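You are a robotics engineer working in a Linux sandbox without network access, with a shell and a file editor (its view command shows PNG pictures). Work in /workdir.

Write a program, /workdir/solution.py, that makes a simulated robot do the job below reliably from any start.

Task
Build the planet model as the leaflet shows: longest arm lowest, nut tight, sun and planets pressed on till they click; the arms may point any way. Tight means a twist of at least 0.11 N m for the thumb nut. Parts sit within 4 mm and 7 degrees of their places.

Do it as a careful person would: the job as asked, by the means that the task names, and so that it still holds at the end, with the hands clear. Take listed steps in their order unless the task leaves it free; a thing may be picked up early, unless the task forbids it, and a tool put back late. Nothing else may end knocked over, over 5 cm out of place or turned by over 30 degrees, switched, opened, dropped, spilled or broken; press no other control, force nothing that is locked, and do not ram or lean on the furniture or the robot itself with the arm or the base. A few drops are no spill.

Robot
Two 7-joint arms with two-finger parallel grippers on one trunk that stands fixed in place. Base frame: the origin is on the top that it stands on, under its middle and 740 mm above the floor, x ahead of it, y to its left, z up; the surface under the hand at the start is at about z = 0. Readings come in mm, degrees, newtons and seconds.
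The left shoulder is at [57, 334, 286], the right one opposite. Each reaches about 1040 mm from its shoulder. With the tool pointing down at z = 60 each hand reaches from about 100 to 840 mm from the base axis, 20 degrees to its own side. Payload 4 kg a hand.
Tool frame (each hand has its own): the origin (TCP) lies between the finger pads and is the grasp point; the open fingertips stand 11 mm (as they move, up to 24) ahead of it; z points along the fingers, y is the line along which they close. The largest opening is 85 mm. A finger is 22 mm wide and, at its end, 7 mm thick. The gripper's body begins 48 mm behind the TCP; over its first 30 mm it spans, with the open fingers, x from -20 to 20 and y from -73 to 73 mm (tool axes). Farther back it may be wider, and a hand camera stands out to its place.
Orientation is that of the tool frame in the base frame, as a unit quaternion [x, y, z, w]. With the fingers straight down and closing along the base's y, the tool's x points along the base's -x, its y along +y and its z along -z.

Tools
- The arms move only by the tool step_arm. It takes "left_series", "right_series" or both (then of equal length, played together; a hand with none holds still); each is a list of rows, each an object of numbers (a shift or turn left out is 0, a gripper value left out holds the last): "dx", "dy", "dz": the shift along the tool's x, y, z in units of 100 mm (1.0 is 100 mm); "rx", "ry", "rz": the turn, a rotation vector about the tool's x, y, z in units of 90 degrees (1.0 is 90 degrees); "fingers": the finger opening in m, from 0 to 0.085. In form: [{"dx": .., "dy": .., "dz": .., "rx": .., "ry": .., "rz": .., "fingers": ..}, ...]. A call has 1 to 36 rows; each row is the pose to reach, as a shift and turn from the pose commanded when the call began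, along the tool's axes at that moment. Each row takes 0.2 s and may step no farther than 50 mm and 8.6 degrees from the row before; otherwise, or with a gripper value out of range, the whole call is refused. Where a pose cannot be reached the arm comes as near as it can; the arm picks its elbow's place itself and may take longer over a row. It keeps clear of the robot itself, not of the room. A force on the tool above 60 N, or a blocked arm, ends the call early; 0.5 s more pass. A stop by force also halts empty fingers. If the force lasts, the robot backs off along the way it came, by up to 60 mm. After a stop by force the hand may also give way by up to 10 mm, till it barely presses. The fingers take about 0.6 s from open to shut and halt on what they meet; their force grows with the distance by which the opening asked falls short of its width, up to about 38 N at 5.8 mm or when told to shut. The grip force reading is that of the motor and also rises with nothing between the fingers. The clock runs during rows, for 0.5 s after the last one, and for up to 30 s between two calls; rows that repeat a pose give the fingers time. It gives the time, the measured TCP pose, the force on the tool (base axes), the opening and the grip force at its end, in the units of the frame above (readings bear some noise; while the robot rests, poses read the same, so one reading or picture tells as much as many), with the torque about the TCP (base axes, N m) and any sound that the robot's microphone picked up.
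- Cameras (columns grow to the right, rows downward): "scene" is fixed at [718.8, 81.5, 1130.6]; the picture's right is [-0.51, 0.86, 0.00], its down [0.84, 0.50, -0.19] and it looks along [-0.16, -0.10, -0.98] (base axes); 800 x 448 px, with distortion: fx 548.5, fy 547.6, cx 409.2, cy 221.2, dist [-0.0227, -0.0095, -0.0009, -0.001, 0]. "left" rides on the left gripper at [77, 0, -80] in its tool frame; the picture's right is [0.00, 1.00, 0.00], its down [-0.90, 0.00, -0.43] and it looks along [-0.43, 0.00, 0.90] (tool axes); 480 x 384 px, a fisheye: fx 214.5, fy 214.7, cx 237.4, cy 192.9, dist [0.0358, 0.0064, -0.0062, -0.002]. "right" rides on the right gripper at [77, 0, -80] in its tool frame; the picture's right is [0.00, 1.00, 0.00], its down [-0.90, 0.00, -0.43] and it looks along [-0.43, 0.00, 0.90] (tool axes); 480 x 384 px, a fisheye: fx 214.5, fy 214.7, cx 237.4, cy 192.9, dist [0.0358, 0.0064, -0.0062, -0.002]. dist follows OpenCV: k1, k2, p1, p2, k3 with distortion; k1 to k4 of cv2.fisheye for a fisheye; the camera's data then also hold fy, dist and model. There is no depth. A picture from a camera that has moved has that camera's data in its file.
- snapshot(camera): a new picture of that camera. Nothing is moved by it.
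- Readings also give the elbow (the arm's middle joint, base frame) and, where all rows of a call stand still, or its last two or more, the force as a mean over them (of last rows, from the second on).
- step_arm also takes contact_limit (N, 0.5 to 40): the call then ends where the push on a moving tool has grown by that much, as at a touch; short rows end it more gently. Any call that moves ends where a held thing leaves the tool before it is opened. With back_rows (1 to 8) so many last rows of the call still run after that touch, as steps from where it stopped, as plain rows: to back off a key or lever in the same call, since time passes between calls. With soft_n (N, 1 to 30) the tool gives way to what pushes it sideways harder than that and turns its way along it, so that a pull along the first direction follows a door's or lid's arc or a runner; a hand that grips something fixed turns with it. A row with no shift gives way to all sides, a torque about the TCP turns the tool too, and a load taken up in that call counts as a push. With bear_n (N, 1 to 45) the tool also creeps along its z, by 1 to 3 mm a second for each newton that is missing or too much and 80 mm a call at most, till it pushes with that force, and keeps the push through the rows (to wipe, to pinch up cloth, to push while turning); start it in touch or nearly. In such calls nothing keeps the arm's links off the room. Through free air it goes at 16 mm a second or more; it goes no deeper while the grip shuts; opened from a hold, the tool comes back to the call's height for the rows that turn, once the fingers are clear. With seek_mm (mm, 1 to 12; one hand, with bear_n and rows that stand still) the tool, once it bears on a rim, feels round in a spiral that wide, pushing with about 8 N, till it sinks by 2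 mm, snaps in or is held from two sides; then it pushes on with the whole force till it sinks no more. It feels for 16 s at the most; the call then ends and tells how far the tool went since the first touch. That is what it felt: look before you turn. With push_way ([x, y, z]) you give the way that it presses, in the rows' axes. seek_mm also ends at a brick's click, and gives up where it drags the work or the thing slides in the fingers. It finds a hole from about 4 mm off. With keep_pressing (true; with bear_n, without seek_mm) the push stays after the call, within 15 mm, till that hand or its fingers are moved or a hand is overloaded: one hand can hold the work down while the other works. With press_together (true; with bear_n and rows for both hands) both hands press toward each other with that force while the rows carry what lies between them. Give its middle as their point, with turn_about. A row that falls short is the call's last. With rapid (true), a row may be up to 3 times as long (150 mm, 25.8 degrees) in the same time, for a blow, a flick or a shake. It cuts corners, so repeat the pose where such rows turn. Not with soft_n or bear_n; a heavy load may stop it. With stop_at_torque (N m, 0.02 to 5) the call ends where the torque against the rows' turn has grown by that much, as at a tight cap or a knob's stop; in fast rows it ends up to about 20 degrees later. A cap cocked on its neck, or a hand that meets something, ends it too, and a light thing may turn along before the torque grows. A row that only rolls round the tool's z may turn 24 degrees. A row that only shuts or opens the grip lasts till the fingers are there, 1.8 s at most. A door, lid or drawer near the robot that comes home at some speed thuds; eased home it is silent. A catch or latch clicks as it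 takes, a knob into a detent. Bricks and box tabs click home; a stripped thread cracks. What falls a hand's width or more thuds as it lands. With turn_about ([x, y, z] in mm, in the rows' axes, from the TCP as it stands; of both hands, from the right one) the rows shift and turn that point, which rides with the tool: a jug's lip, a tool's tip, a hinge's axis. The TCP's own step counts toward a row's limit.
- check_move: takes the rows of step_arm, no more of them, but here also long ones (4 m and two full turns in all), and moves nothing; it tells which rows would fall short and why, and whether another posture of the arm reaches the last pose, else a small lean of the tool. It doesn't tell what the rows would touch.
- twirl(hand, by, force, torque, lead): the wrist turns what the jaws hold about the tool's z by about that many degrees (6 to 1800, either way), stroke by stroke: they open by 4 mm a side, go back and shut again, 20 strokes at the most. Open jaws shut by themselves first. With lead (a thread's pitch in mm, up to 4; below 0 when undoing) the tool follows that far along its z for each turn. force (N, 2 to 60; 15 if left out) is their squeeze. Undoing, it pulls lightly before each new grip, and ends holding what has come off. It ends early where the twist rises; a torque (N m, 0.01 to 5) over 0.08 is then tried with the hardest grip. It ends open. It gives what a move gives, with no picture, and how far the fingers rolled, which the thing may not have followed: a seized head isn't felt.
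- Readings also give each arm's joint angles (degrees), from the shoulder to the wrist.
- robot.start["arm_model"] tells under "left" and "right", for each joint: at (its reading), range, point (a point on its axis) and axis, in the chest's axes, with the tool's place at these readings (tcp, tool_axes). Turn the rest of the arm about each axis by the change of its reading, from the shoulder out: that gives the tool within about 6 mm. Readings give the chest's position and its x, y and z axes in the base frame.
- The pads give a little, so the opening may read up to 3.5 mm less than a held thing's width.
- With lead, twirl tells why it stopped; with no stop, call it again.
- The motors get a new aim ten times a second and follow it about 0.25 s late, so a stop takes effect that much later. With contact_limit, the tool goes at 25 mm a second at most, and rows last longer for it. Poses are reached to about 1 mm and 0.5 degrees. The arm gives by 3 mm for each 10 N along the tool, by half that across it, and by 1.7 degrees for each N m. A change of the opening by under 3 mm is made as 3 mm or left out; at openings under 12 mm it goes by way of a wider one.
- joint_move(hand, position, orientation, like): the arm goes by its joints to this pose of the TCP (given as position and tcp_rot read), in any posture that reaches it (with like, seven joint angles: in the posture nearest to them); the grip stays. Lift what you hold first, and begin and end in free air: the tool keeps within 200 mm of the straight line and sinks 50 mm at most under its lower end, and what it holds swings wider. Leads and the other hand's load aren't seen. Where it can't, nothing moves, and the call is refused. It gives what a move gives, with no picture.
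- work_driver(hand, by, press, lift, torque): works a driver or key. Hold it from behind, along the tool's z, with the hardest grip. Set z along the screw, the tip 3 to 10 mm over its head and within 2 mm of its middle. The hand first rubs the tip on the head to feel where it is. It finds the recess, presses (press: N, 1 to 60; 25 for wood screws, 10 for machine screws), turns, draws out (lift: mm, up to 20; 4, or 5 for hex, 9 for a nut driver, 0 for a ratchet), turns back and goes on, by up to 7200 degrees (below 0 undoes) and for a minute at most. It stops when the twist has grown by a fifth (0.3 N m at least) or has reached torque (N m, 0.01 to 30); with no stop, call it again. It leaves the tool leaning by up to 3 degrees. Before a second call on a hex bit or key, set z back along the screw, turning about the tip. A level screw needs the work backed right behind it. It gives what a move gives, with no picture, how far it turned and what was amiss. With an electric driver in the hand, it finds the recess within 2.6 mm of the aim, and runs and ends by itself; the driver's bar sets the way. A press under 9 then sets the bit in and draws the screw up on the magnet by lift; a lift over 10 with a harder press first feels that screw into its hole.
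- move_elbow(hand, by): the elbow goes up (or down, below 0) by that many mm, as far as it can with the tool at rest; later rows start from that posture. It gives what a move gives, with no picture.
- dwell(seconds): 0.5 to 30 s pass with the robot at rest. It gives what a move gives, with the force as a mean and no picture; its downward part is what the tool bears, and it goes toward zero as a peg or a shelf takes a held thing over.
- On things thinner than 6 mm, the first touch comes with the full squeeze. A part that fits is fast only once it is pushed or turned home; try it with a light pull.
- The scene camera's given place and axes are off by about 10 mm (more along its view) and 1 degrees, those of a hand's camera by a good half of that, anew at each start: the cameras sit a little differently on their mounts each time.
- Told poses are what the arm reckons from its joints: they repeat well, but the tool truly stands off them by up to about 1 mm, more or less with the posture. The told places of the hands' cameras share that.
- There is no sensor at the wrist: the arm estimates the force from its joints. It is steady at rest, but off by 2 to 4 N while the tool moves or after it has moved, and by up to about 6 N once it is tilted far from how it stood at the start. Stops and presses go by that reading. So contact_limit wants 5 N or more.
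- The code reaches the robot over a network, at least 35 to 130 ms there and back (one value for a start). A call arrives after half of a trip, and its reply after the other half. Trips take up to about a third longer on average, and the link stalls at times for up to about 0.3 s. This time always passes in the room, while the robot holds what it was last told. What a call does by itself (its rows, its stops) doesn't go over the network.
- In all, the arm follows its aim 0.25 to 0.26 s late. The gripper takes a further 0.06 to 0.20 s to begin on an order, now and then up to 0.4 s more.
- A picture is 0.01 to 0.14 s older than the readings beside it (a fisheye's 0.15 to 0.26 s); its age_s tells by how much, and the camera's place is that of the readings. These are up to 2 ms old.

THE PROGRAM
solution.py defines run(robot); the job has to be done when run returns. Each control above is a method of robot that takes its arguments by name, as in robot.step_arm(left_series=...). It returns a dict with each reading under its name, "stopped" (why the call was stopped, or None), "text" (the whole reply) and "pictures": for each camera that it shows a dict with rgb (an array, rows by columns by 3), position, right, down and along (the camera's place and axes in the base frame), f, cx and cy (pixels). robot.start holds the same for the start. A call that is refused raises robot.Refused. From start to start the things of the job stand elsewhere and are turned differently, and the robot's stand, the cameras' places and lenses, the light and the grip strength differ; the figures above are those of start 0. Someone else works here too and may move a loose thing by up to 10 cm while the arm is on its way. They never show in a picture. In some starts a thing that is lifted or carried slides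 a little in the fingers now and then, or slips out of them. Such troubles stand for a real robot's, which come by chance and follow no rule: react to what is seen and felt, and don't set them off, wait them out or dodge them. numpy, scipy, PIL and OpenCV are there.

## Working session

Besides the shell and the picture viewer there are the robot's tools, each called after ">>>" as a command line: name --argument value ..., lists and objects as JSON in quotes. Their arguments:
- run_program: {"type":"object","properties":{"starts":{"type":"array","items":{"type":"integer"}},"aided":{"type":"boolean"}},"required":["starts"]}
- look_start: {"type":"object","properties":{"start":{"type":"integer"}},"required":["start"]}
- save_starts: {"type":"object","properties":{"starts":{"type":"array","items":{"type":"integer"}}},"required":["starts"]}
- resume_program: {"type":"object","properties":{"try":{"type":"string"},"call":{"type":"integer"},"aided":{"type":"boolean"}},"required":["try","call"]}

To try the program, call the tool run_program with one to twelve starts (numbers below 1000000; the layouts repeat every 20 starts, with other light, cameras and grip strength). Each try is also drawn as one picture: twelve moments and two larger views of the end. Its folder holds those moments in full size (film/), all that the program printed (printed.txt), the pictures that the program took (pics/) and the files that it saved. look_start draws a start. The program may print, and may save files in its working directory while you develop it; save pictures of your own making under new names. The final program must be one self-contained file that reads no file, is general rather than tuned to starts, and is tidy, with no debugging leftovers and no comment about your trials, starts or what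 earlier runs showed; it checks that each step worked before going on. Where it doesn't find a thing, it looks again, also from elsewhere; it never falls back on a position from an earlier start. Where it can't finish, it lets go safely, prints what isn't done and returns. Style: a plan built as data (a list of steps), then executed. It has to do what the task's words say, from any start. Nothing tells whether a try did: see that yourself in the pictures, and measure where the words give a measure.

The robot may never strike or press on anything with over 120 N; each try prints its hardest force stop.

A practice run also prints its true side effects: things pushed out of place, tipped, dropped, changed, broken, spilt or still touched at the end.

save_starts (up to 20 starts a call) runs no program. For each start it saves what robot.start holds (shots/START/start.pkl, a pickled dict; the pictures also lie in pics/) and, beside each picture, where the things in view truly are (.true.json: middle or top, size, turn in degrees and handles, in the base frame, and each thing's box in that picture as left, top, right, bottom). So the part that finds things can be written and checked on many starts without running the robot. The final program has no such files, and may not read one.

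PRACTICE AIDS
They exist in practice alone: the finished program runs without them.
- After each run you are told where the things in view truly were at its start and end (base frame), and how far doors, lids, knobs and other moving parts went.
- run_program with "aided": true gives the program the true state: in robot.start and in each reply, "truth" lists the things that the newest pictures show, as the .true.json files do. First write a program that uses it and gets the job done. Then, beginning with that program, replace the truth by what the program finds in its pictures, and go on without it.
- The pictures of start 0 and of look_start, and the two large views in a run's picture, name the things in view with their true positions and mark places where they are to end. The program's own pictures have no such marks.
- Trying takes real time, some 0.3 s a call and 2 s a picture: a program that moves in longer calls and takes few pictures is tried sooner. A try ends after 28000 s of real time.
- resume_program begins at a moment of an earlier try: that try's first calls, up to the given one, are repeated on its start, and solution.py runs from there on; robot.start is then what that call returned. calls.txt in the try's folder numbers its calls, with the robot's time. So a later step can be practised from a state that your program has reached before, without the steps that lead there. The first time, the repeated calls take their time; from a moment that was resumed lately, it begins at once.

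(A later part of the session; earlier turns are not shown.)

```bash
cd /workdir/dev && cat p5_room.py p6_model.py
```

```text
# ---------------------------------------------------------------- the room: table, board, leaflet

WOOD, WOOD_SPREAD = (0.1, 0.25, -0.31), (0.35, 0.06, 0.08)
BOARD_TOP, BOARD_RIM = 8.0, 7.0
LEAFLET_WIDTH, LEAFLET_LENGTH, LEAFLET_LEAN = 430.0, 305.0, 30.0
DIAL_RADIUS, DIAL_TOP, DIAL_RINGS = 85.0, 25.8, (57.4, 78.2)
FIRST_SEAT, POST_TOP, PIN_TOP = 28.0, 140.0, 116.0


def find_dial(views):
    """The middle of the dial, which is darker and bluer than the mat and has a brass boss; or None."""
    best, middle = 0.45, None
    for view in views:
        grid = plan_grid(Pose(at_height(view.eye, 0)), (-650, -650), (650, 650), 4, DIAL_TOP)
        tones = view.tones(grid)
        seen = (~np.isnan(tones)).astype(np.float32)
        boss, face, mat = (ring_mean(np.nan_to_num(tones), *ring) / np.maximum(ring_mean(seen, *ring), 0.3)
                           for ring in ((0, 6), (8, 20), (24, 29)))
        score = np.clip([(face - mat)[..., 2] / 0.25, (mat - face)[..., 0] / 0.25, (mat - boss)[..., 2] / 0.75], 0, 1.2)
        score = score.prod(0) ** (1 / 2) * unit(view.eye - grid)[..., 2] ** 0.5 * ring_mean(seen, 0, 20)[..., 0]
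        if score.max() > best:
            best, middle = score.max(), grid.reshape(-1, 3)[score.argmax()]
    return middle if middle is None else at_height(middle, 0)


def balance_colours(hand, views, dial):
    """Take the mat round the dial as the measure for a camera's brightness and colour cast."""
    ring = joined(*(circle(dial + UP * BOARD_TOP, UP, radius, 90) for radius in (105, 115, 125)))[0]
    tones = np.concatenate([view.tones(ring) for view in views])
    if np.isfinite(tones[:, 0]).sum() > 60:
        hand.mat_tone = hand.mat_tone + np.nanmedian(tones, 0)


def dial_rings(middle):
    return joined(*(circle(middle + UP * DIAL_TOP, UP, radius, 72) for radius in DIAL_RINGS))


def fit_dial(views, middle, rise=0.01):
    """The dial's middle from its two gold rings, and how well they fit."""
    views = [view.variant(thin_lines=True) for view in views]
    return fit_outline(views, lambda p, view: dial_rings(p), middle, (20, 20, rise), (5, 4, 3, 2))


def find_pad(views, side):
    """Where the root of the light strip on a pad's side is, and the pixel at which it is seen."""
    view = views[0]
    root = Pose(view.tool.to_world([11, side * (view.gap / 2 + 3.9), tip_reach(view.gap) - 38.0]), view.tool.R)
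    grid = plan_grid(root @ Pose((0, 0, 0), [[0, 0, 1], [1, 0, 0], [0, 1, 0]]), (-14, -12), (14, 32), 0.1, 0)
    light = np.nan_to_num(sample(np.min([view.whole for view in views], 0), view.project(grid))).mean(-1)
    across_strip, along_strip = np.gradient(cv2.GaussianBlur(light, (0, 0), 3))
    long_edges = cv2.blur(across_strip, (180, 1), anchor=(0, 0))
    score = np.roll(long_edges, 26, 0).clip(0) * np.roll(-long_edges, -26, 0).clip(0) * cv2.blur(along_strip, (1, 36)).clip(0)
    score[:40] = score[-40:] = score[:, 240:] = 0
    return root.p, view.project(grid.reshape(-1, 3)[score.argmax()])


def fit_mount(hand, views):
    """Find how a camera sits on its mount, so that its views of the dial and the pads agree; returns the middle."""
    sightings = []
    for view in views:
        rough = find_dial([view])
        if rough is not None:
            middle, quality = fit_dial([view], rough, rise=20)
            if quality > 0.5:
                sightings.append((view, view.camera().to_local(middle + UP * DIAL_TOP)))
    if len(sightings) < 3:
        raise Trouble(f"the {hand.side} camera does not see the dial well enough")

    def disagreement(numbers, pads):
        dial = [view.camera(numbers[:6]).to_world(local) - [*numbers[6:], DIAL_TOP] for view, local in sightings]
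        pixels = [views[0].project(root, numbers[:6]) - pixel for root, pixel in pads]
        return np.r_[np.ravel(np.divide(dial, (0.35, 0.35, 0.8))), np.ravel(pixels) / 0.25, numbers[:6] / (5, 5, 9, 0.6, 0.6, 0.6)]

    numbers = np.zeros(8)
    for sides in ((), (1, -1), (1, -1)):
        numbers = least_squares(disagreement, numbers, loss="soft_l1", f_scale=2, args=([find_pad(views, side) for side in sides],)).x
        hand.mount_error = numbers[:6]
    return at_height(numbers[6:], 0)


class Room:
    """The fixed things. The bench frame lies under the board's middle, x away from the robot, y along the board."""

    def __init__(self, views, dial, columns):
        self.columns = np.array(columns)
        self.find_board(views, dial)
        grid = plan_grid(self.bench, (-600, -900), (400, 900), 2.5, 0.0)
        self.find_table(self.bench.to_local(grid), likeness(plan_picture(views, grid), WOOD, WOOD_SPREAD))
        self.find_leaflet(views)

    def find_board(self, views, dial):
        grid = plan_grid(Pose(dial), (-650, -650), (650, 650), 2.5, BOARD_TOP)
        mat = (cv2.blur(likeness(plan_picture(views, grid), (0, 0, 0), (0.3, 0.06, 0.06)), (3, 3)) > 0.5).astype(np.uint8)
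        _, labels = cv2.connectedComponents(cv2.morphologyEx(mat, cv2.MORPH_OPEN, np.ones((5, 5), np.uint8)))
        near = np.linalg.norm(grid - dial, axis=-1) < DIAL_RADIUS + 45
        touching = np.bincount(labels[near & (labels > 0)])
        if not touching.any():
            raise Trouble("the board is not to be seen")
        points = grid[np.isin(labels, np.flatnonzero(touching > 0.1 * touching.max()))][:, :2]
        middle, size, angle = cv2.minAreaRect(points.astype(np.float32))
        front = heading(angle + (90 if size[0] > size[1] else 0))
        self.bench = Pose(at_height(middle, 0), turn(UP * bearing(front * np.sign(front[:2] @ middle))))
        self.board = np.array([min(size) / 2 + BOARD_RIM + 1, max(size) / 2 + BOARD_RIM + 1, BOARD_TOP])

    def find_table(self, grid, wood):
        """How far the wooden top was seen to go; walls may stand beyond its ends."""
        wooden = cv2.morphologyEx((wood > 0.5).astype(np.uint8), cv2.MORPH_OPEN, np.ones((9, 9), np.uint8))
        _, labels = cv2.connectedComponents(wooden)
        beside = (np.abs(grid[..., :2]) < self.board[:2] + 30).all(-1) & (labels > 0)
        points = grid[np.isin(labels, labels[beside])][:, :2]
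        self.table = np.array([np.minimum(points.min(0, initial=0), -self.board[:2]),
                               np.maximum(points.max(0, initial=0), self.board[:2])])
        columns = self.bench.to_local(self.columns)[:, 1]
        self.walls = min(self.table[0, 1], columns.min() - 200), max(self.table[1, 1], columns.max() + 100)

    def find_leaflet(self, views):
        """The leaflet's lower edge: a straight stretch of paper of its width, with wood before and beside it."""
        best, width = -np.inf, int(LEAFLET_WIDTH / 2.5)
        for angle in np.arange(-12, 12.1, 1.5):
            frame = self.bench @ Pose((-self.board[0], 0, 0), turn(UP * angle))
            grid = plan_grid(frame, (-220, -520), (30, 520), 2.5, 0.0)
            tones = plan_picture(views, grid)
            paper = likeness(tones, (0.1, 0.06, -0.05), (0.6, 0.08, 0.09)) - likeness(tones, WOOD, WOOD_SPREAD)
            inside, longer = cv2.blur(paper, (width, 5)), cv2.blur(paper, (width + 40, 5))
            beside = (longer * (width + 40) - inside * width) / 40
            score = (inside - 0.4 * beside)[:-5] - inside[5:]
            if score.max() > best:
                row, column = np.unravel_index(score.argmax(), score.shape)
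                best, self.leaflet = score.max(), Pose(grid[row + 3, column], frame.R @ turn([0, -LEAFLET_LEAN, 0]))

    def leaflet_filling(self):
        spots = itertools.product(np.arange(-LEAFLET_WIDTH / 2 + 6, LEAFLET_WIDTH / 2, 11), np.arange(6, LEAFLET_LENGTH, 11))
        points = self.leaflet.to_world([(0, y, z) for y, z in spots])
        return np.column_stack([points, np.full(len(points), 8.0)])

    def floor_height(self, points, margin=0.0):
        return BOARD_TOP * (np.abs(self.bench.to_local(points)[..., :2]) < self.board[:2] + margin).all(-1)

    def floor_distance(self, points):
        return np.minimum(points[..., 2], box_distance(self.bench.to_local(points), -self.board, self.board))

    def wall_distance(self, points):
        """The distance to the leaflet, the walls and the robot's own columns."""
        along = self.bench.to_local(points)[..., 1]
        sheet = box_distance(self.leaflet.to_local(points), np.array([-250, -LEAFLET_WIDTH / 2, -40]),
                             np.array([0, LEAFLET_WIDTH / 2, LEAFLET_LENGTH]))
        column = np.linalg.norm(points[..., None, :2] - self.columns[:, :2], axis=-1).min(-1) - 62
        return np.minimum.reduce([sheet, along - self.walls[0], self.walls[1] - along,
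                                  np.maximum(column, points[..., 2] - 350)])

# ---------------------------------------------------------------- the model's parts, and finding them

HUB_RADIUS, HUB_HEIGHT, BAR_WIDTH = 25.0, 9.1, 12.0
PIN_FOOT = PIN_TOP - 6.0
GRIP_PITCHES = (0, -10, 10, -20, 20, -32, 32, -45, 45, 60)
PLAN_STEP = 1.5
CLEAR_CONTRAST = (0.35, 0.15, 0.2)


class Plan:
    """The table and the board seen from above, at several heights over them, without the things that are known."""

    def __init__(self, views, room, known, middle, reach):
        self.views = [view.without(np.concatenate([known, room.leaflet_filling()])) for view in views]
        self.bench, middle = room.bench, room.bench.to_local(middle)[:2]
        self.low = np.maximum(middle - reach, np.maximum(room.table[0], -room.board[:2] - 260) - 30)
        self.grid = plan_grid(room.bench, self.low, np.minimum(middle + reach, room.table[1] + 30), PLAN_STEP, 0.0)
        self.grid[..., 2] = room.floor_height(self.grid)
        local = room.bench.to_local(self.grid)[..., :2]
        self.on_table = ((local > room.table[0]) & (local < room.table[1])).all(-1)
        self.free, self.pictures = (room.wall_distance(self.grid) > 0).astype(np.uint8), {}

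    def pixels(self, points):
        return (self.bench.to_local(points)[..., :2] - self.low)[..., ::-1] / PLAN_STEP

    def tones(self, height):
        if height not in self.pictures:
            self.pictures[height] = plan_picture(self.views, self.grid + UP * height, 330)
        return np.where(self.free[..., None], self.pictures[height], np.float32("nan"))

    def peaks(self, score, least, apart):
        """The places where a score is at its highest, best first."""
        score = disc(score, 0, 0.2 * apart)
        highest = score == ndimage.maximum_filter(score, 2 * int(apart / PLAN_STEP) + 1)
        cells = np.argwhere(self.on_table & highest & (score > least))
        return sorted(((score[tuple(cell)], self.grid[tuple(cell)]) for cell in cells), key=lambda peak: -peak[0])

    def pegs(self):
        """Small things that stand on the mat, as balls."""
        tones = self.tones(4)
        middle, round_it = seen_mean(tones, 0, 2), seen_mean(tones, 6.5, 9.5)
        score = contrast(middle, round_it) * np.isfinite(middle[..., 0]) * disc(likeness(tones, (-0.15, 0, 0), (0.5, 0.08, 0.08)), 6.5, 9.5) ** 3
        return np.reshape([[*(spot + UP * 4), 4.0] for _, spot in self.peaks(score, 0.4, 6) if spot[2] > 0], (-1, 4))

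    def take_out(self, part):
        for ball in part.filling():
            cv2.circle(self.free, self.pixels(ball[:3]).round().astype(int).tolist(), round(ball[3] / PLAN_STEP + 1), 0, -1)


def disc(image, inner, outer):
    return ring_mean(image, inner / PLAN_STEP, outer / PLAN_STEP)


def seen_mean(tones, inner, outer):
    seen = disc(np.isfinite(tones).astype(np.float32), inner, outer)
    return disc(np.nan_to_num(tones), inner, outer) / np.where(seen > 0.4, seen, np.float32("nan"))


def contrast(a, b):
    """From 0 for equal tones towards 1 for clearly different ones."""
    return np.tanh(np.nan_to_num(np.linalg.norm((a - b) / CLEAR_CONTRAST, axis=-1), nan=0.6))


def ring_filling(radius, size, count):
    return np.column_stack([circle(np.zeros(3), UP, radius, count)[0], np.full(count, size)])


def seen_share(views, points, tone, spread):
    """How much these points have a tone in the views, and the share of them that is visible."""
    tones = np.concatenate([view.tones(points(view.eye)) for view in views])
    visible = np.isfinite(tones[:, 0])
    return likeness(tones, tone, spread).sum() / max(visible.sum(), 1), visible.mean()


class Part:
    """A piece of the model. Its frame lies in the middle of its body, with z along its hole."""

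    hole, leeway, least_sure = 0.0, (4, 4, 3, 0.01, 0.01, 0.01), 0.27
    leeway_in_hand = (0.5, 0.15, 1.5, 0.01, 0.01, 0.01)

    def __init__(self, name, radius, half_height, tone, spread):
        self.name, self.radius, self.half_height, self.tone, self.spread = name, radius, half_height, tone, spread
        self.balls, self.depth = np.array([[0, 0, 0, radius]]), min(half_height - 1.5, 9.0)
        self.pose = self.last_seen = self.holder = self.grip = self.width = None
        self.mounted, self.not_at, self.poor_grips = False, [], []

    def filling(self, pose=None):
        """Balls (x, y, z, radius) that fill the part."""
        return np.column_stack([(pose or self.pose).to_world(self.balls[:, :3]), self.balls[:, 3]])

    def colour(self, views, pose):
        """How much of the part's colour is at a pose, and how much of that place the views show."""
        return seen_share(views, lambda eye: circle(pose.p, eye - pose.p, 0.55 * self.radius, 16)[0], self.tone, self.spread)

    def match(self, plan):
        """How much each place of the plan has this part's colour and hole, and differs from all that is round it."""
        tones = plan.tones(min((9, 13, 24), key=lambda height: abs(height - self.half_height * (2 if self.hole else 1))))
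        body = (self.hole and self.hole + 1.5, 0.8 * self.radius)
        inside, near = seen_mean(tones, *body), seen_mean(tones, 0, 2)
        shifts = circle(np.zeros(3), UP, (self.radius + 3.5) / PLAN_STEP, 12)[0][:, :2].round().astype(int)
        apart = np.sort([contrast(np.roll(near, shift, (0, 1)), inside) for shift in shifts], 0)[1:4].mean(0)
        blurred = 0.85 * likeness(tones, 0.65 * np.array(self.tone), self.spread) * (self.radius < 10)
        score = disc(np.maximum(likeness(tones, self.tone, self.spread), blurred), *body) * apart
        return score * np.clip(0.6 + 0.6 * np.nan_to_num(inside - near)[..., 0], 0.6, 1) if self.hole else score

    def candidates(self, plan):
        return [(score, Pose(spot + UP * self.half_height)) for score, spot in plan.peaks(self.match(plan), 0.2, self.radius)]

    def ways_to_lie(self, pose):
        return [pose]

    def fit_once(self, views, pose, reaches):
        return fit_pose(views, self.outline, pose, self.leeway, reaches)

    def fit(self, views, pose):
        """The part's pose from its outline, beginning with each way in which it may lie there."""
        best, chosen = 0.0, pose
        for guess in self.ways_to_lie(pose):
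            fitted, quality = self.fit_once(views, guess, (6, 4, 2.5))
            if quality > best + 0.02:
                best, chosen = quality, fitted
            if best > 0.85:
                break
        return self.fit_once(views, chosen, (2.5, 1.5))

    def search(self, plan):
        """The likeliest pose in a plan, or None."""
        sure, chosen = self.least_sure, None
        candidates = [entry for entry in self.candidates(plan) if all(norm(entry[1].p - spot) > 10 for spot in self.not_at)]
        for score, rough in candidates[:4]:
            if score > sure:
                pose, quality = self.fit(best_views(plan.views, rough.p, 3), rough)
                if score * quality > sure:
                    sure, chosen = score * quality, pose
        return chosen

    def fit_in_hand(self, views):
        """Correct how the part sits between the fingers, from views of the hand's own camera at one pose."""
        tool = views[0].tool
        pose, quality = fit_pose(views, self.outline, tool @ self.grip, self.leeway_in_hand, (6, 4, 2.5, 1.5), tool.R)
        if quality > 0.3:
            self.grip = tool.inverse() @ pose
        return quality

    def hole_axes(self):
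        return [self.pose.R[:, 2]]

    def grips(self):
        """Ways to take the part as (cost, the tool's pose, width): across its hole, and as nearly along it as can be."""
        for axis in self.hole_axes():
            tipped = np.add.outer([bearing(axis), bearing(-axis)], [0, -12, 12, -25, 25, -45, 45]).ravel()
            for yaw, pitch in itertools.product(range(0, 360, 15) if axis[2] > 0.97 else tipped, GRIP_PITCHES):
                R = tool_axes(yaw, pitch)
                left_over = angle_between(axis, -R[:, 2]) + 60 * abs(axis @ R[:, 1])
                for depth, offset in itertools.product(sorted({self.depth, min(self.depth, 3.5)}), (0, -3, 3, -6, 6)):
                    tcp = self.pose.p - R @ [offset, 0, tip_reach(2 * self.radius) - depth]
                    cost = left_over + 0.25 * abs(pitch) + 0.25 * offset ** 2 + 1.5 * (self.depth - depth)
                    yield cost, Pose(tcp, R), 2 * self.radius


class Ball(Part):
    """The socket opens towards -z."""

    def __init__(self, name, radius, tone, spread, socket=2.3):
        super().__init__(name, radius, radius - 0.3, tone, spread)
        self.body, self.socket = radius, socket

    def outline(self, eye):
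        return sphere_outline(np.zeros(3), self.radius, eye)

    def find_socket(self, views, middle):
        """The direction from the ball's middle to a dark spot of the socket's size, or None where none is seen."""
        number = np.arange(1500) + 0.5
        height, angle = 1 - number / 750, number * math.pi * (3 - math.sqrt(5))
        directions = np.column_stack([np.sqrt(1 - height ** 2) * np.cos(angle), np.sqrt(1 - height ** 2) * np.sin(angle), height])
        apart = np.arccos(np.clip(directions @ directions.T, -1, 1)) * self.body / self.socket
        spot, round_it, points = apart < 0.75, (apart > 1.3) & (apart < 2.0), middle + self.body * directions
        darkness, weights = np.zeros(len(points)), np.full(len(points), 0.05)
        for view in views:
            facing = (unit(view.eye - points) * directions).sum(1)
            light = tone_of(sample(view.whole if self.holder else view.rgb, view.project(points)))[:, 0]
            seen = np.isfinite(light) & (facing > 0.25)
            inside, outside = (area @ np.where(seen, light, 0) / np.maximum(area @ seen.astype(float), 1) for area in (spot, round_it))
            weight = facing.clip(0) ** 2 * (spot @ seen.astype(float) > 0.7 * spot.sum(1))
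            darkness, weights = darkness + weight * (outside - inside), weights + weight
        darkness /= weights
        self.dark = darkness.max()
        if darkness.max() < 0.4:
            return None
        return unit(((darkness - 0.7 * darkness.max()).clip(0) * (apart[darkness.argmax()] < 1.5)) @ directions)


class RingedBall(Ball):
    """Saturn: the radius is that of the ring."""

    leeway, leeway_in_hand = (4, 4, 3, 10, 10, 0.01), (0.5, 0.15, 1.5, 0.01, 0.01, 0.01)

    def __init__(self, name, radius, tone, spread):
        super().__init__(name, radius, tone, spread)
        self.body, self.half_height = 12.0, 11.7
        self.balls = np.concatenate([[[0, 0, 0, self.body]], ring_filling(radius - 2.5, 2.5, 24)])

    def outline(self, eye):
        rim = arc(np.zeros(3), UP, self.radius, eye, 180 if abs(unit(eye)[2]) > 0.65 else 135, 48)
        return joined(rim, arc(np.zeros(3), eye, self.body, UP * eye[2] + 1e-3, 75, 16))

    def ways_to_lie(self, pose):
        return [pose] + [Pose(pose.p, turn(25 * heading(angle))) for angle in range(0, 360, 60)]


class Ring(Part):
    hole, leeway, least_sure = 4.5, (4, 4, 3, 12, 12, 12), 0.13
    leeway_in_hand = (0.7, 0.15, 1.5, 0.5, 4, 0.01)

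    def __init__(self, name, radius, half_height, tone, spread):
        super().__init__(name, radius, half_height, tone, spread)
        self.balls = ring_filling(radius - half_height + 1, half_height, 10)

    def outline(self, eye):
        return drum_outline(self.radius, self.half_height, self.hole, eye)

    def ways_to_lie(self, pose):
        leaning = [Pose(pose.p + UP * 2, turn(30 * heading(angle))) for angle in range(0, 360, 45)]
        on_edge = [Pose(pose.p + UP * (self.radius - self.half_height), turn(90 * heading(angle))) for angle in range(0, 180, 30)]
        return [pose] + leaning + on_edge

    def fit_once(self, views, pose, reaches):
        """The fit counts for less where the hole would have to show dark and doesn't."""
        pose, quality = super().fit_once(views, pose, reaches)
        dark = []
        for view in views:
            facing = unit(pose.to_local(view.eye))[2]
            face = pose.to_world(UP * math.copysign(self.half_height, facing))
            hole, rim = (view.tones(circle(face, pose.R[:, 2], radius, 12)[0])[:, 0].mean() for radius in (2, 7.5))
            dark.append(np.clip((rim - hole) / 0.4, 0, 1) if abs(facing) > 0.4 else 0.6)
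        return pose, quality * (0.5 + 0.5 * np.mean(np.nan_to_num(dark, nan=0.6)))

    def hole_axes(self):
        return [axis for axis in (self.pose.R[:, 2], -self.pose.R[:, 2]) if axis[2] > -0.3]


class Arm(Part):
    """The bar runs along x; at its end the riser carries the pin for the planet."""

    hole, leeway, least_sure = 4.5, (4, 4, 4, 8, 8, 4), 0.18
    leeway_in_hand = (2, 0.5, 1.5, 2, 5, 2)

    def __init__(self, name, level, reach, tone, spread):
        super().__init__(name, HUB_RADIUS, HUB_HEIGHT / 2, (0.1, 0.25, -0.76), (0.7, 0.08, 0.15))
        self.reach, self.bar_tone, self.bar_spread = reach, tone, spread
        self.seat = FIRST_SEAT + (level + 0.5) * HUB_HEIGHT
        self.pin = np.array([reach, 0, PIN_TOP - self.seat])
        bar = [(x, y, 0, 3) for x in np.arange(reach + 3, HUB_RADIUS, -5) for y in (-3, 3)]
        riser = [(reach, 0, z, 3) for z in np.arange(self.pin[2] - 3, 3, -4)]
        self.balls = np.concatenate([ring_filling(20.5, 4.5, 22), ring_filling(12, 4.5, 10), bar, riser])

    def bar_outline(self, eye, start):
        end = self.reach + 5
        return joined(*(line((start, y, z), (end, y, z), int(min(end - start, 100) / 3))
                        for y in (-6, 6) for z in [-2.5 if eye[1] * y > 36 else 2.5]))

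    def outline(self, eye):
        return joined(drum_outline(HUB_RADIUS, self.half_height, self.hole, eye), self.bar_outline(eye, HUB_RADIUS + 3))

    def pin_outline(self, eye):
        foot, cap, root = self.pin - UP * 6, self.pin - UP * 2, at_height(self.pin, max(4, self.pin[2] - 50))
        return joined(rod_outline(root, foot, 3, eye, 20), rod_outline(foot + UP, cap, 2, eye, 4),
                      arc(cap, eye - cap, 2, UP, 70, 7), self.bar_outline(eye, max(HUB_RADIUS + 3, self.reach - 30)))

    def bar_colour(self, views, pose):
        bar = pose.to_world(line((HUB_RADIUS + 3, 0, 2.5), (self.reach + 4, 0, 2.5), 30)[0])
        return seen_share(views, lambda eye: bar, self.bar_tone, self.bar_spread)

    def ways_to_lie(self, pose):
        return [pose] + [Pose(at_height(pose.p, height), turn(14 * heading(angle)) @ pose.R)
                         for height in (11, 19) for angle in range(0, 360, 90)]

    def bar_scores(self, tones_at, hub):
        """For each whole degree of heading, how much a bar of this arm's colour stands out there."""
        lines = np.array([[(x, y, 0) for x in np.linspace(HUB_RADIUS + 4, self.reach + 4, 30)] for y in (-3, 3, -10, 10)])
        seen = tones_at(hub + np.array([lines @ turn(UP * angle).T for angle in range(360)]))
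        edges = likeness(seen[:, :2], self.bar_tone, self.bar_spread) * contrast(seen[:, :2], seen[:, 2:]) ** 2
        return np.sqrt(edges.mean(-1).prod(1))

    def candidates(self, plan):
        """Brass hubs, each with the headings in which this arm's bar may leave it."""
        tones, found = seen_mean(plan.tones(9), 0, 1), []
        for score, spot in plan.peaks(self.match(plan), 0.25, HUB_RADIUS):
            bar = self.bar_scores(lambda points: sample(tones, plan.pixels(points)), spot)
            for angle in np.flatnonzero((bar == ndimage.maximum_filter1d(bar, 31, mode="wrap")) & (bar > 0.15)):
                found.append((score * bar[angle], Pose(spot + UP * self.half_height, turn(UP * angle))))
        return sorted(found, key=lambda entry: -entry[0])

    def grips(self):
        """By the bar with the camera over the hub, or by the hub's rim; the tool follows the arm's tilt if it can."""
        tilt = rotvec_of(turn_onto(self.pose.R[:, 2], UP))
        places = [(abs(x - 45) / 2, (x, 0, 0), 180, BAR_WIDTH) for x in (45, 40, 55, 70) if x < self.reach - 25]
        places += [(self.reach / 4 + abs(yaw) / 15, (0, 0, 0), yaw, 2 * HUB_RADIUS) for yaw in range(-180, 180, 15)]
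        for (cost, place, yaw, width), level, depth in itertools.product(places, (0, 0.5, 1), (3.5, 2.5, 1.5)):
            R = turn(level * tilt) @ self.pose.R @ tool_axes(yaw)
            tcp = self.pose.to_world(place) - R[:, 2] * (tip_reach(width) - depth)
            yield cost + level * norm(tilt) + 8 * (3.5 - depth), Pose(tcp, R), width


def model_parts():
    """All parts by name, the easiest to tell first."""
    planets = {  # radius, its pin's distance from the post, tone, spread of the tone
        "Neptune": (10.3, 205, (-0.1, 0.14, 0.68), (0.7, 0.15, 0.2)),
        "Uranus": (10.3, 181, (0.1, -0.64, 0.0), (0.7, 0.2, 0.12)),
        "Saturn": (19.8, 150, (0.2, 0.21, -0.68), (0.7, 0.08, 0.2)),
        "Jupiter": (15.3, 116, (0.1, 0.53, -0.47), (0.7, 0.12, 0.15)),
        "Mars": (7.8, 92, (-0.2, 0.83, -0.08), (0.7, 0.25, 0.15)),
        "Earth": (9.3, 73, (-0.15, -0.44, 0.35), (0.7, 0.2, 0.4)),
        "Venus": (8.6, 54, (0.55, 0.07, -0.04), (0.45, 0.08, 0.1)),
        "Mercury": (7.3, 36, (-0.55, 0.31, -0.24), (0.5, 0.08, 0.11))}
    parts = [Arm(f"{name} arm", level, *planet[1:]) for level, (name, planet) in enumerate(planets.items())]
    parts += [Ball("sun", 24.0, (0.1, 0.35, -1.05), (0.7, 0.18, 0.25), socket=4.0)]
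    parts += [(RingedBall if name == "Saturn" else Ball)(name, planet[0], *planet[2:]) for name, planet in planets.items()]
    parts[-1:-1] = [Ring("collar", 10.8, 6.0, (-0.05, 0.24, -0.68), (0.7, 0.08, 0.16)),
                    Ring("nut", 13.6, 7.0, (-0.7, 0.03, 0.02), (0.5, 0.07, 0.08))]
    return {part.name: part for part in parts}
```

```bash
cd /workdir/dev && cat p7_shop.py p8_skills.py
```

```text
# ---------------------------------------------------------------- moving about without touching anything

CARRY_HEIGHT = 200.0


def viewing_pose(target, distance, axes, back=10.0, aside=0.0):
    """The tool's pose that shows a point at this distance from the camera, back degrees towards the fingers."""
    ahead = np.array([77 - distance * math.sin(math.radians(back)), aside, distance * math.cos(math.radians(back)) - 80])
    return Pose(target - axes @ ahead, axes)


def backed(pose, by):
    return pose.shifted(-by * pose.R[:, 2])


class Workshop:
    """The two hands and all that is known about the things around them."""

    def __init__(self, robot):
        readings = {name: value for name, value in robot.start.items() if name.startswith(("left_", "right_"))}
        self.robot, self.hands = robot, [Hand(robot, side, readings) for side in ("left", "right")]
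        self.room = self.post = None
        self.parts, self.pegs, self.resting = model_parts(), np.zeros((0, 4)), {}

    def other(self, hand):
        return self.hands[hand is self.hands[0]]

    def nearer_hands(self, point):
        return sorted(self.hands, key=lambda hand: -point[1] * hand.links.column[1])

    def held_by(self, hand):
        return [part for part in self.parts.values() if part.holder is hand]

    def obstacles(self, without=()):
        """Balls (x, y, z, radius) that fill the post, the pegs and all parts that are not held."""
        post = [[*at_height(self.post, z), 4.5] for z in np.arange(POST_TOP - 4, FIRST_SEAT, -5)]
        parts = [part.filling() for part in self.parts.values() if part.pose and not part.holder and part not in without]
        return np.concatenate([post, self.pegs] + parts)

    def ground_distance(self, points):
        from_post = np.linalg.norm(points[..., :2] - self.post[:2], axis=-1)
        dial = np.maximum(from_post - DIAL_RADIUS - 1, points[..., 2] - np.where(from_post < 28, FIRST_SEAT, DIAL_TOP))
        return np.minimum(self.room.floor_distance(points), dial)

    def gripper_room(self, pose, gap, obstacles):
        """The room that the gripper has at a pose beyond what it needs; the pads need least."""
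        boxes = gripper_boxes(gap)
        needed = np.array([1.0] * 4 + [4.0] * 4 + [6.0] * 7)
        corners = pose.to_world(box_points(boxes))
        room = min((self.ground_distance(corners).min(1) - needed + 0.4).min(),
                   (self.room.wall_distance(corners).min(1) - needed - 8).min())
        near = obstacles[np.linalg.norm(obstacles[:, :3] - pose.p + 150 * pose.R[:, 2], axis=1) < 250]
        if len(near):
            gaps = box_distance(pose.to_local(near[:, :3])[:, None], boxes[:, :3], boxes[:, 3:]) - near[:, 3:]
            room = min(room, (gaps - needed).min())
        return room

    def arm_room(self, hand, pose, other_at_rest=True):
        """The degrees or millimetres that the arm has to spare at a pose; below zero it cannot be there."""
        q = hand.links.solve(pose)
        if q is None:
            return -99.0
        links = hand.links.middle_line(q)
        room = min(hand.links.slack(q) - 3, self.room.wall_distance(links[:-4]).min() - 75, links[:-4, 2].min() - 90)
        if other_at_rest and self.other(hand) in self.resting:
            room = min(room, np.linalg.norm(links[:, None] - self.resting[self.other(hand)][1], axis=-1).min() - 180)
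        return room

    def load_room(self, balls, obstacles):
        """The room that a part with this filling would have."""
        between = np.linalg.norm(balls[:, None, :3] - obstacles[:, :3], axis=-1) - obstacles[:, 3]
        nearest = [between.min(1), self.ground_distance(balls[:, :3]), self.room.wall_distance(balls[:, :3]) - 8]
        return (np.minimum.reduce(nearest) - balls[:, 3]).min()

    def room_at(self, hand, pose, obstacles, gap=None):
        loads = [self.load_room(part.filling(pose @ part.grip), obstacles) for part in self.held_by(hand)]
        return min([self.gripper_room(pose, hand.gap if gap is None else gap, obstacles)] + loads)

    def can_stay(self, hand, pose, gap=None, room=8):
        return self.arm_room(hand, pose) > 2 and self.room_at(hand, pose, self.obstacles(), gap) > room

    def ways(self, hand, goal):
        """Lists of poses that lead to a goal, the shortest first."""
        start = hand.pose
        yield [goal]
        for height, back, by_way_of in itertools.product((CARRY_HEIGHT, 260, 330), (0, 70), (None, "arc", "post")):
            first, last = backed(start, back), backed(goal, back)
            up, down = (Pose(at_height(end.p, max(end.p[2], height)), end.R) for end in (first, last))
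            middle = []
            if by_way_of == "arc":
                halfway = hand.between(up, down, 15)
                halfway = halfway[len(halfway) // 2]
                middle = [halfway.shifted(120 * unit(at_height(halfway.p - hand.links.column, 0)))]
            elif by_way_of == "post":
                middle = [Pose(at_height(self.post, height), end.R) for end in (start, goal)]
            yield [first, up, *middle, down, last, goal]

    def is_free(self, hand, way, gap, other_at_rest):
        """Close to things, the hand may only go straight up and down or along its fingers."""
        obstacles, start = self.obstacles(), hand.pose
        for goal in way:
            shift, poses = goal.p - start.p, hand.between(start, goal, 12)
            straight = min(norm(shift[:2]), norm((shift @ goal.R)[:2])) < 4 and norm(rotvec_of(goal.R.T @ start.R)) < 6
            ends = min(self.room_at(hand, end, obstacles, gap) for end in (start, goal))
            needed = np.clip(ends - 1.5, -np.inf if straight else 5, 12)
            if (any(self.room_at(hand, pose, obstacles, gap) < needed for pose in poses)
                    or any(self.arm_room(hand, pose, other_at_rest) < -3 for pose in poses[3::4])):
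                return False
            start = goal
        return True

    def travel(self, hand, goal, gap=None, other_at_rest=True):
        """Go to a pose by the first of several ways that is free."""
        if other_at_rest:
            self.rest(self.other(hand))
        for way in self.ways(hand, goal):
            way = [pose for pose, before in zip(way, [hand.pose] + way)
                   if pose is goal or norm(pose.p - before.p) > 1 or not np.allclose(pose.R, before.R)]
            if self.is_free(hand, way, max(hand.gap, gap or 0), other_at_rest):
                return hand.move(*way, gap=gap)
        raise Trouble(f"the {hand.side} hand has no free way to {goal.p.round()}")

    def choose_resting_pose(self, hand):
        outward = np.sign(hand.links.column[1])
        poses = (Pose(hand.links.column + reach * heading(outward * angle) + UP * 340, tool_axes(outward * angle))
                 for angle in (25, 10, -5) for reach in (290, 380))
        pose = next((pose for pose in poses if self.can_stay(hand, pose, 85)), hand.pose)
        self.resting[hand] = pose, hand.links.middle_line(hand.links.solve(pose))

    def rest(self, hand):
        pose = self.resting[hand][0]
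        if norm(pose.p - hand.pose.p) > 10:
            self.travel(hand, pose, other_at_rest=False)

    def outward(self, hand, point):
        """The yaw at which the camera faces away from the shoulder and the last joint is at its middle."""
        return bearing(point - hand.links.column)

    def look_at(self, point, distance, hands=None, yaw=None, aside=0.0):
        """A list with a view of a point from above, by the first hand and pose that can give it; or an empty one."""
        for pitch, farther, turned in itertools.product((0, 20, 40, -20), (0, 40, 100), (0, 45, -45, 90, -90, 140, -140)):
            for hand in hands or self.nearer_hands(point):
                axes = tool_axes((self.outward(hand, point) if yaw is None else yaw) + turned, pitch)
                pose = viewing_pose(point, distance + farther, axes, aside=aside)
                if self.can_stay(hand, pose, 85) and self.has_way(hand, pose):
                    self.travel(hand, pose, 85)
                    return [hand.look()]
        return []

    def has_way(self, hand, goal):
        return any(self.is_free(hand, way, 85, True) for way in self.ways(hand, goal))

    def find_room(self):
        """Find the model's base, the board and the leaflet, and turn both cameras outward."""
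        views = [View(hand, self.robot.start["pictures"][hand.side]) for hand in self.hands]
        for hand in self.hands:
            hand.swing_to(Pose(at_height(hand.pose.p, 350), tool_axes(self.outward(hand, hand.pose.p))))
            views.append(hand.look())
        self.post = find_dial(views)
        if self.post is None:
            raise Trouble("the model's base is not to be seen")
        for hand in self.hands:
            balance_colours(hand, [view for view in views if view.hand is hand], self.post)
        self.room = Room(views, self.post, [hand.links.column for hand in self.hands] + [np.zeros(3)])
        for hand in self.hands:
            self.choose_resting_pose(hand)
        return views

    def calibrate(self, hand):
        """Look at the dial from several sides to learn how this hand's camera truly sits."""
        views, dial = [], self.post + UP * DIAL_TOP
        for yaw, pitch, distance, back, aside in ((70, 0, 260, 10, 0), (0, 0, 260, 15, -110), (0, 0, 200, 0, 0),
                                                  (0, 0, 260, 15, 110), (0, 25, 260, 15, 0), (-70, 0, 340, 10, 0),
                                                  (-70, 0, 210, 5, 0)):
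            pose = viewing_pose(dial, distance, tool_axes(self.outward(hand, dial) + yaw, pitch), back, aside)
            if self.can_stay(hand, pose):
                self.travel(hand, pose)
                views.append(hand.look())
        self.post = fit_mount(hand, views)
        balance_colours(hand, views, self.post)
        return views

    def survey(self, hand, distance=290.0, rows=5):
        """Views of the board and the table round it, on this hand's side."""
        depth, length, _ = self.room.board
        spots = [(x, y) for number, y in enumerate(np.linspace(-length - 70, length + 30, rows))
                 for x in (-depth - 30, depth - 60)[::1 if number % 2 else -1]]
        points = [self.room.bench.to_world([x, y, 0]) for x, y in spots]
        points = [point for point in points if self.nearer_hands(point)[0] is hand]
        return [view for point in points[::1 if hand.side == "left" else -1] for view in self.look_at(point, distance)]

# ---------------------------------------------------------------- finding, taking and turning over parts

OPENING = 16.0
MOST_LEAN = 47.0


class Handling(Workshop):
    def loose_parts(self):
        return [part for part in self.parts.values() if not part.mounted and not part.holder]

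    def base_filling(self):
        spots = [(x, y) for x, y in itertools.product(range(-80, 81, 8), repeat=2) if math.hypot(x, y) < 80]
        return np.array([[*(self.post + (x, y, DIAL_TOP - 8)), 8.0] for x, y in spots])

    def find(self, views, wanted, middle, reach):
        """Search the views for these loose parts, within reach of a point; those not found become unknown."""
        for part in wanted:
            part.pose = None
        self.pegs = self.pegs[np.abs(self.room.bench.to_local(self.pegs[:, :3]) - self.room.bench.to_local(middle)).max(1) > reach / 2]
        for arms in (True, False):
            known = self.obstacles()
            plan = Plan(views, self.room, np.concatenate([known, self.base_filling()]), middle, reach)
            for part in wanted:
                if isinstance(part, Arm) == arms:
                    part.pose = part.search(plan)
                    if part.pose:
                        plan.take_out(part)
        pegs = plan.pegs()
        self.pegs = np.concatenate([self.pegs, pegs[np.linalg.norm(pegs[:, :2] - middle[:2], axis=1) < 0.7 * reach]])

    def take_stock(self):
        """Calibrate both cameras, look over the whole table and find every part."""
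        views = self.find_room()
        for hand in self.hands:
            views += self.calibrate(hand) + self.survey(hand)
        self.room = Room(views, self.post, self.room.columns)
        self.find(views, self.loose_parts(), self.post, 1400)

    def is_gone(self, views, part):
        others = self.obstacles(without=[part])
        colour, seen = part.colour([view.without(others) for view in views], part.pose)
        return seen > 0.5 and colour < 0.2

    def review(self, views, part, middle, reach=170.0):
        """Find a part anew, and with it any neighbour that is no longer where it was."""
        moved = [other for other in self.loose_parts()
                 if other is part or not other.pose or norm(other.pose.p - middle) < reach and self.is_gone(views, other)]
        self.find(views, moved, middle, reach)

    def search_for(self, part, last_seen):
        """Look for a lost part round where it was, and then all over the table."""
        if last_seen is not None:
            views = [view for aside in (-70, 70) for view in self.look_at(at_height(last_seen, 0), 300, aside=aside)]
            self.review(views, part, last_seen, 260)
        for distance, rows in ((290, 5), (220, 8)):
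            if not part.pose:
                views = [view for hand in self.hands for view in self.survey(hand, distance, rows)]
                self.review(views, part, self.post, 1400)
        if not part.pose:
            part.not_at.clear()
            raise Trouble(f"{part.name} is nowhere to be seen")

    def locate(self, part):
        """Measure from close by how a loose part lies; returns the views."""
        last_seen = part.last_seen
        for _ in range(4):
            if not part.pose:
                self.search_for(part, last_seen)
            before, grasp = part.pose, self.choose_grasp(part, rough=True)
            hands, yaw = ([grasp[0]], swing_and_twist(grasp[1].R)[1]) if grasp else (None, None)
            views = [view for aside in (-50, 50) for view in self.look_at(before.p, 165, hands, yaw, aside)]
            self.review(views, part, before.p)
            if part.pose and norm(part.pose.p - before.p) < 25:
                if isinstance(part, Ball):
                    self.orient_ball(part, views, before)
                return views
            last_seen = before.p
            part.not_at.append(before.p)
        raise Trouble(f"{part.name} is not where it seemed to be")

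    def orient_ball(self, ball, views, before):
        """A socket that does not show from above points downward: as it did before, or straight down."""
        others = self.obstacles(without=[ball])
        socket = ball.find_socket([view.without(others) for view in views], ball.pose.p)
        if socket is not None:
            ball.pose = Pose(ball.pose.p, turn_onto(-UP, socket))
        elif not isinstance(ball, RingedBall):
            axis = before.R[:, 2]
            ball.pose = Pose(ball.pose.p, turn_onto(UP, unit(at_height(axis, max(axis[2], 0.45)))))

    def choose_grasp(self, part, rough=False):
        """The best way to take a part that the gripper has room for, as (hand, pose, width); or None."""
        others, everything = self.obstacles(without=[part]), self.obstacles()
        best, chosen = np.inf, None
        for cost, pose, width in sorted(part.grips(), key=lambda grip: grip[0]):
            if cost >= best or rough and chosen:
                break
            cost += 25 * sum(norm(rotvec_of(pose.R.T @ R)) < 25 for R in part.poor_grips)
            tight = pose.shifted(UP * 3 * rough)
            if cost >= best or min(self.gripper_room(tight, width, others), self.gripper_room(tight, width + OPENING, everything)) < 0:
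                continue
            cost += 3 * max(0, 6 - self.gripper_room(pose.shifted(UP * 6), width + OPENING, others))
            for rank, hand in enumerate(self.nearer_hands(pose.p)):
                swing = norm(rotvec_of(pose.R.T @ hand.pose.R)) if norm(hand.pose.p - pose.p) < 200 else 180
                total = cost + 6 * rank + swing / 30
                if total < best:
                    slack = min(self.arm_room(hand, backed(pose, by)) for by in (0, 45))
                    total += max(0, 25 - slack) / 3
                    if slack > 2 and total < best and min(self.gripper_room(backed(pose, by), width + OPENING, everything) for by in (15, 30, 45)) > 0:
                        best, chosen = total, (hand, pose, width)
        return chosen

    def pick(self, part):
        views = self.locate(part)
        grasp = self.choose_grasp(part)
        if not grasp:
            self.pegs = self.pegs[np.linalg.norm(self.pegs[:, :3] - part.pose.p, axis=1) > 60]
            grasp = self.choose_grasp(part)
        if not grasp:
            raise Trouble(f"there is no room to take {part.name}")
        hand, pose, width = grasp
        self.travel(hand, backed(pose, 45), width + OPENING)
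        view, planned = hand.look(), part.pose
        if self.is_gone([view], part):
            part.last_seen, part.pose = planned.p, None
            raise Trouble(f"{part.name} has been moved")
        others = self.obstacles(without=[part])
        part.pose = part.fit_once([seen.without(others) for seen in views + [view]], planned, (2.5, 1.5))[0]
        pose = pose.shifted(at_height(part.pose.p - planned.p, 0))
        part.poor_grips.append(pose.R)
        hand.settle(backed(pose, 22), 0.5)
        touched = hand.feel(pose, 7)["stopped"]
        if touched and norm(hand.pose.p - pose.p) > 2.5:
            hand.move(backed(pose, 45))
            raise Trouble(f"the fingers met something beside {part.name}")
        hand.settle(backed(hand.pose, 0.7) if touched else pose, 0.4)
        hand.fingers(0)
        if not width - 3.8 < hand.gap < width + 1.8:
            held = hand.gap
            hand.fingers(width + OPENING)
            hand.move(backed(pose, 45))
            part.not_at += [part.pose.p] * (held < 9)
            raise Trouble(f"the fingers shut to {held:.0f} mm instead of holding {part.name}")
        part.holder, part.width, part.grip = hand, hand.gap, hand.pose.inverse() @ part.pose
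        part.grip.p[1] *= isinstance(part, Arm) and width == BAR_WIDTH
        part.not_at.clear()
        self.lift(hand)
        part.poor_grips.clear()

    def lift(self, hand, by=45.0):
        """Straight up if that is free, else back along the fingers."""
        ways = [[hand.pose.shifted(UP * by)], [hand.pose.shifted(UP * 2), backed(hand.pose, by).shifted(UP * 2)]]
        hand.move(*next((way for way in ways if self.is_free(hand, way, hand.gap, True)), ways[1]))
        self.check_hold(hand)

    def check_hold(self, hand):
        for part in self.held_by(hand):
            if hand.gap < part.width - 3.0:
                part.last_seen, part.pose, part.holder = hand.pose.p, None, None
                raise Trouble(f"{part.name} slipped out of the fingers")

    def let_go(self, part, opening=OPENING):
        """Open a little so that the part settles between the fingers, then further, and draw back."""
        hand = part.holder
        part.pose, part.holder = hand.pose @ part.grip, None
        hand.play([hand.pose] * 4, max(part.width + 4, 12))
        hand.fingers(part.width + opening)
        self.lift(hand)

    def inspect_socket(self, ball):
        """Show a held ball to the other hand's camera, to see which way its socket points."""
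        holder, viewer = ball.holder, self.other(ball.holder)
        side = 1 if holder.side == "left" else -1
        for x, height in itertools.product((450, 510, 390, 570), (250, 310)):
            looking = Pose([x, side * 60, height], tool_axes(side * 90, 90))
            spot, axes = looking.to_world([62, 0, -15 - 2 * max(0, ball.radius - 12)]), tool_axes(-side * 90, 80)
            showing = Pose(spot - axes @ ball.grip.p, axes)
            if all(self.arm_room(hand, pose, False) > 2 and self.room_at(hand, pose, self.obstacles()) > 12
                   for hand, pose in ((holder, showing), (viewer, looking))):
                break
        else:
            raise Trouble("there is no room to look under the ball")
        self.travel(holder, showing)
        ball.fit_in_hand([holder.look()])
        self.travel(viewer, backed(looking, 110), 85, other_at_rest=False)
        viewer.move(looking)
        view = viewer.look()
        viewer.move(backed(looking, 110))
        self.check_hold(holder)
        seen = fit_pose([view], ball.outline, holder.pose @ ball.grip, (2, 2, 2, 0.01, 0.01, 0.01), (9, 5, 3, 2))[0]
        socket = ball.find_socket([view], seen.p)
        if socket is None:
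            axis = ball.grip.R[:, 2]
            ball.grip = Pose(ball.grip.p, turn_onto(UP, unit(at_height(axis + [1e-3, 0, 0], max(axis[2], 0.0)))))
        else:
            ball.grip = Pose(ball.grip.p, turn_onto(-UP, socket @ holder.pose.R))

    def set_down(self, part):
        """Put a held part on a roomy spot of the mat, turned as nearly upright as the fingers allow."""
        hand, obstacles = part.holder, self.obstacles()
        axis = part.grip.R[:, 2] * (np.sign(-part.grip.R[2, 2]) if isinstance(part, Ring) else 1)
        righting = rotvec_of(turn_onto(axis, -UP))
        for share in np.linspace(min(1, 50 / (norm(righting) + 1e-6)), 0, 16):
            R = POINTING_DOWN @ turn(share * righting)
            balls = part.filling(Pose(np.zeros(3), R) @ part.grip)
            lowest_part, lowest_finger = (balls[:, 2] - balls[:, 3]).min(), (box_points(gripper_boxes(part.width + 4)) @ R.T)[..., 2].min()
            if lowest_part - lowest_finger < 3.5:
                break
        height = BOARD_TOP - min(lowest_part - 0.3, lowest_finger - 0.8)
        spots = plan_grid(self.room.bench, 35 - self.room.board[:2], self.room.board[:2] - 35, 25, BOARD_TOP).reshape(-1, 3)
        tall = obstacles[obstacles[:, 2] > 20]
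        roomy = np.minimum.reduce([np.linalg.norm(spots[:, None, :2] - obstacles[:, :2], axis=-1).min(1) * 3,
                                   np.linalg.norm(spots[:, None, :2] - tall[:, :2], axis=-1).min(1),
                                   np.linalg.norm(spots - self.post, axis=1) - DIAL_RADIUS, self.room.wall_distance(spots) - 40])
        merit = roomy.clip(max=110) - np.linalg.norm(spots - hand.pose.p, axis=1) / 25
        for spot, yaw in itertools.product(spots[np.argsort(-merit)[:40]], (0, 180, 45, -45, 90, -90, 135, -135)):
            axes = turn(UP * (self.outward(hand, spot) + yaw)) @ R
            pose = Pose(at_height(spot - axes @ part.grip.p, height), axes)
            left = axes @ axis
            again = Pose(spot + UP * 25, tool_axes(bearing(-left), min(55, angle_between(left, UP)))) if left[2] < 0.9 else pose.shifted(UP * 20)
            if (self.arm_room(hand, pose) > 8 and self.room_at(hand, pose.shifted(UP * 6), obstacles, part.width + OPENING) > 4
                    and self.can_stay(hand, pose.shifted(UP * 30), room=15)
                    and any(self.arm_room(either, again) > 5 for either in self.hands) and self.gripper_room(again, 40, obstacles) > 0):
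                self.travel(hand, pose.shifted(UP * 15))
                hand.feel(pose, 6)
                self.let_go(part)
                part.pose = part.pose.shifted(UP * (BOARD_TOP - height - lowest_part))
                return
        raise Trouble(f"there is no room to put {part.name} down")
```

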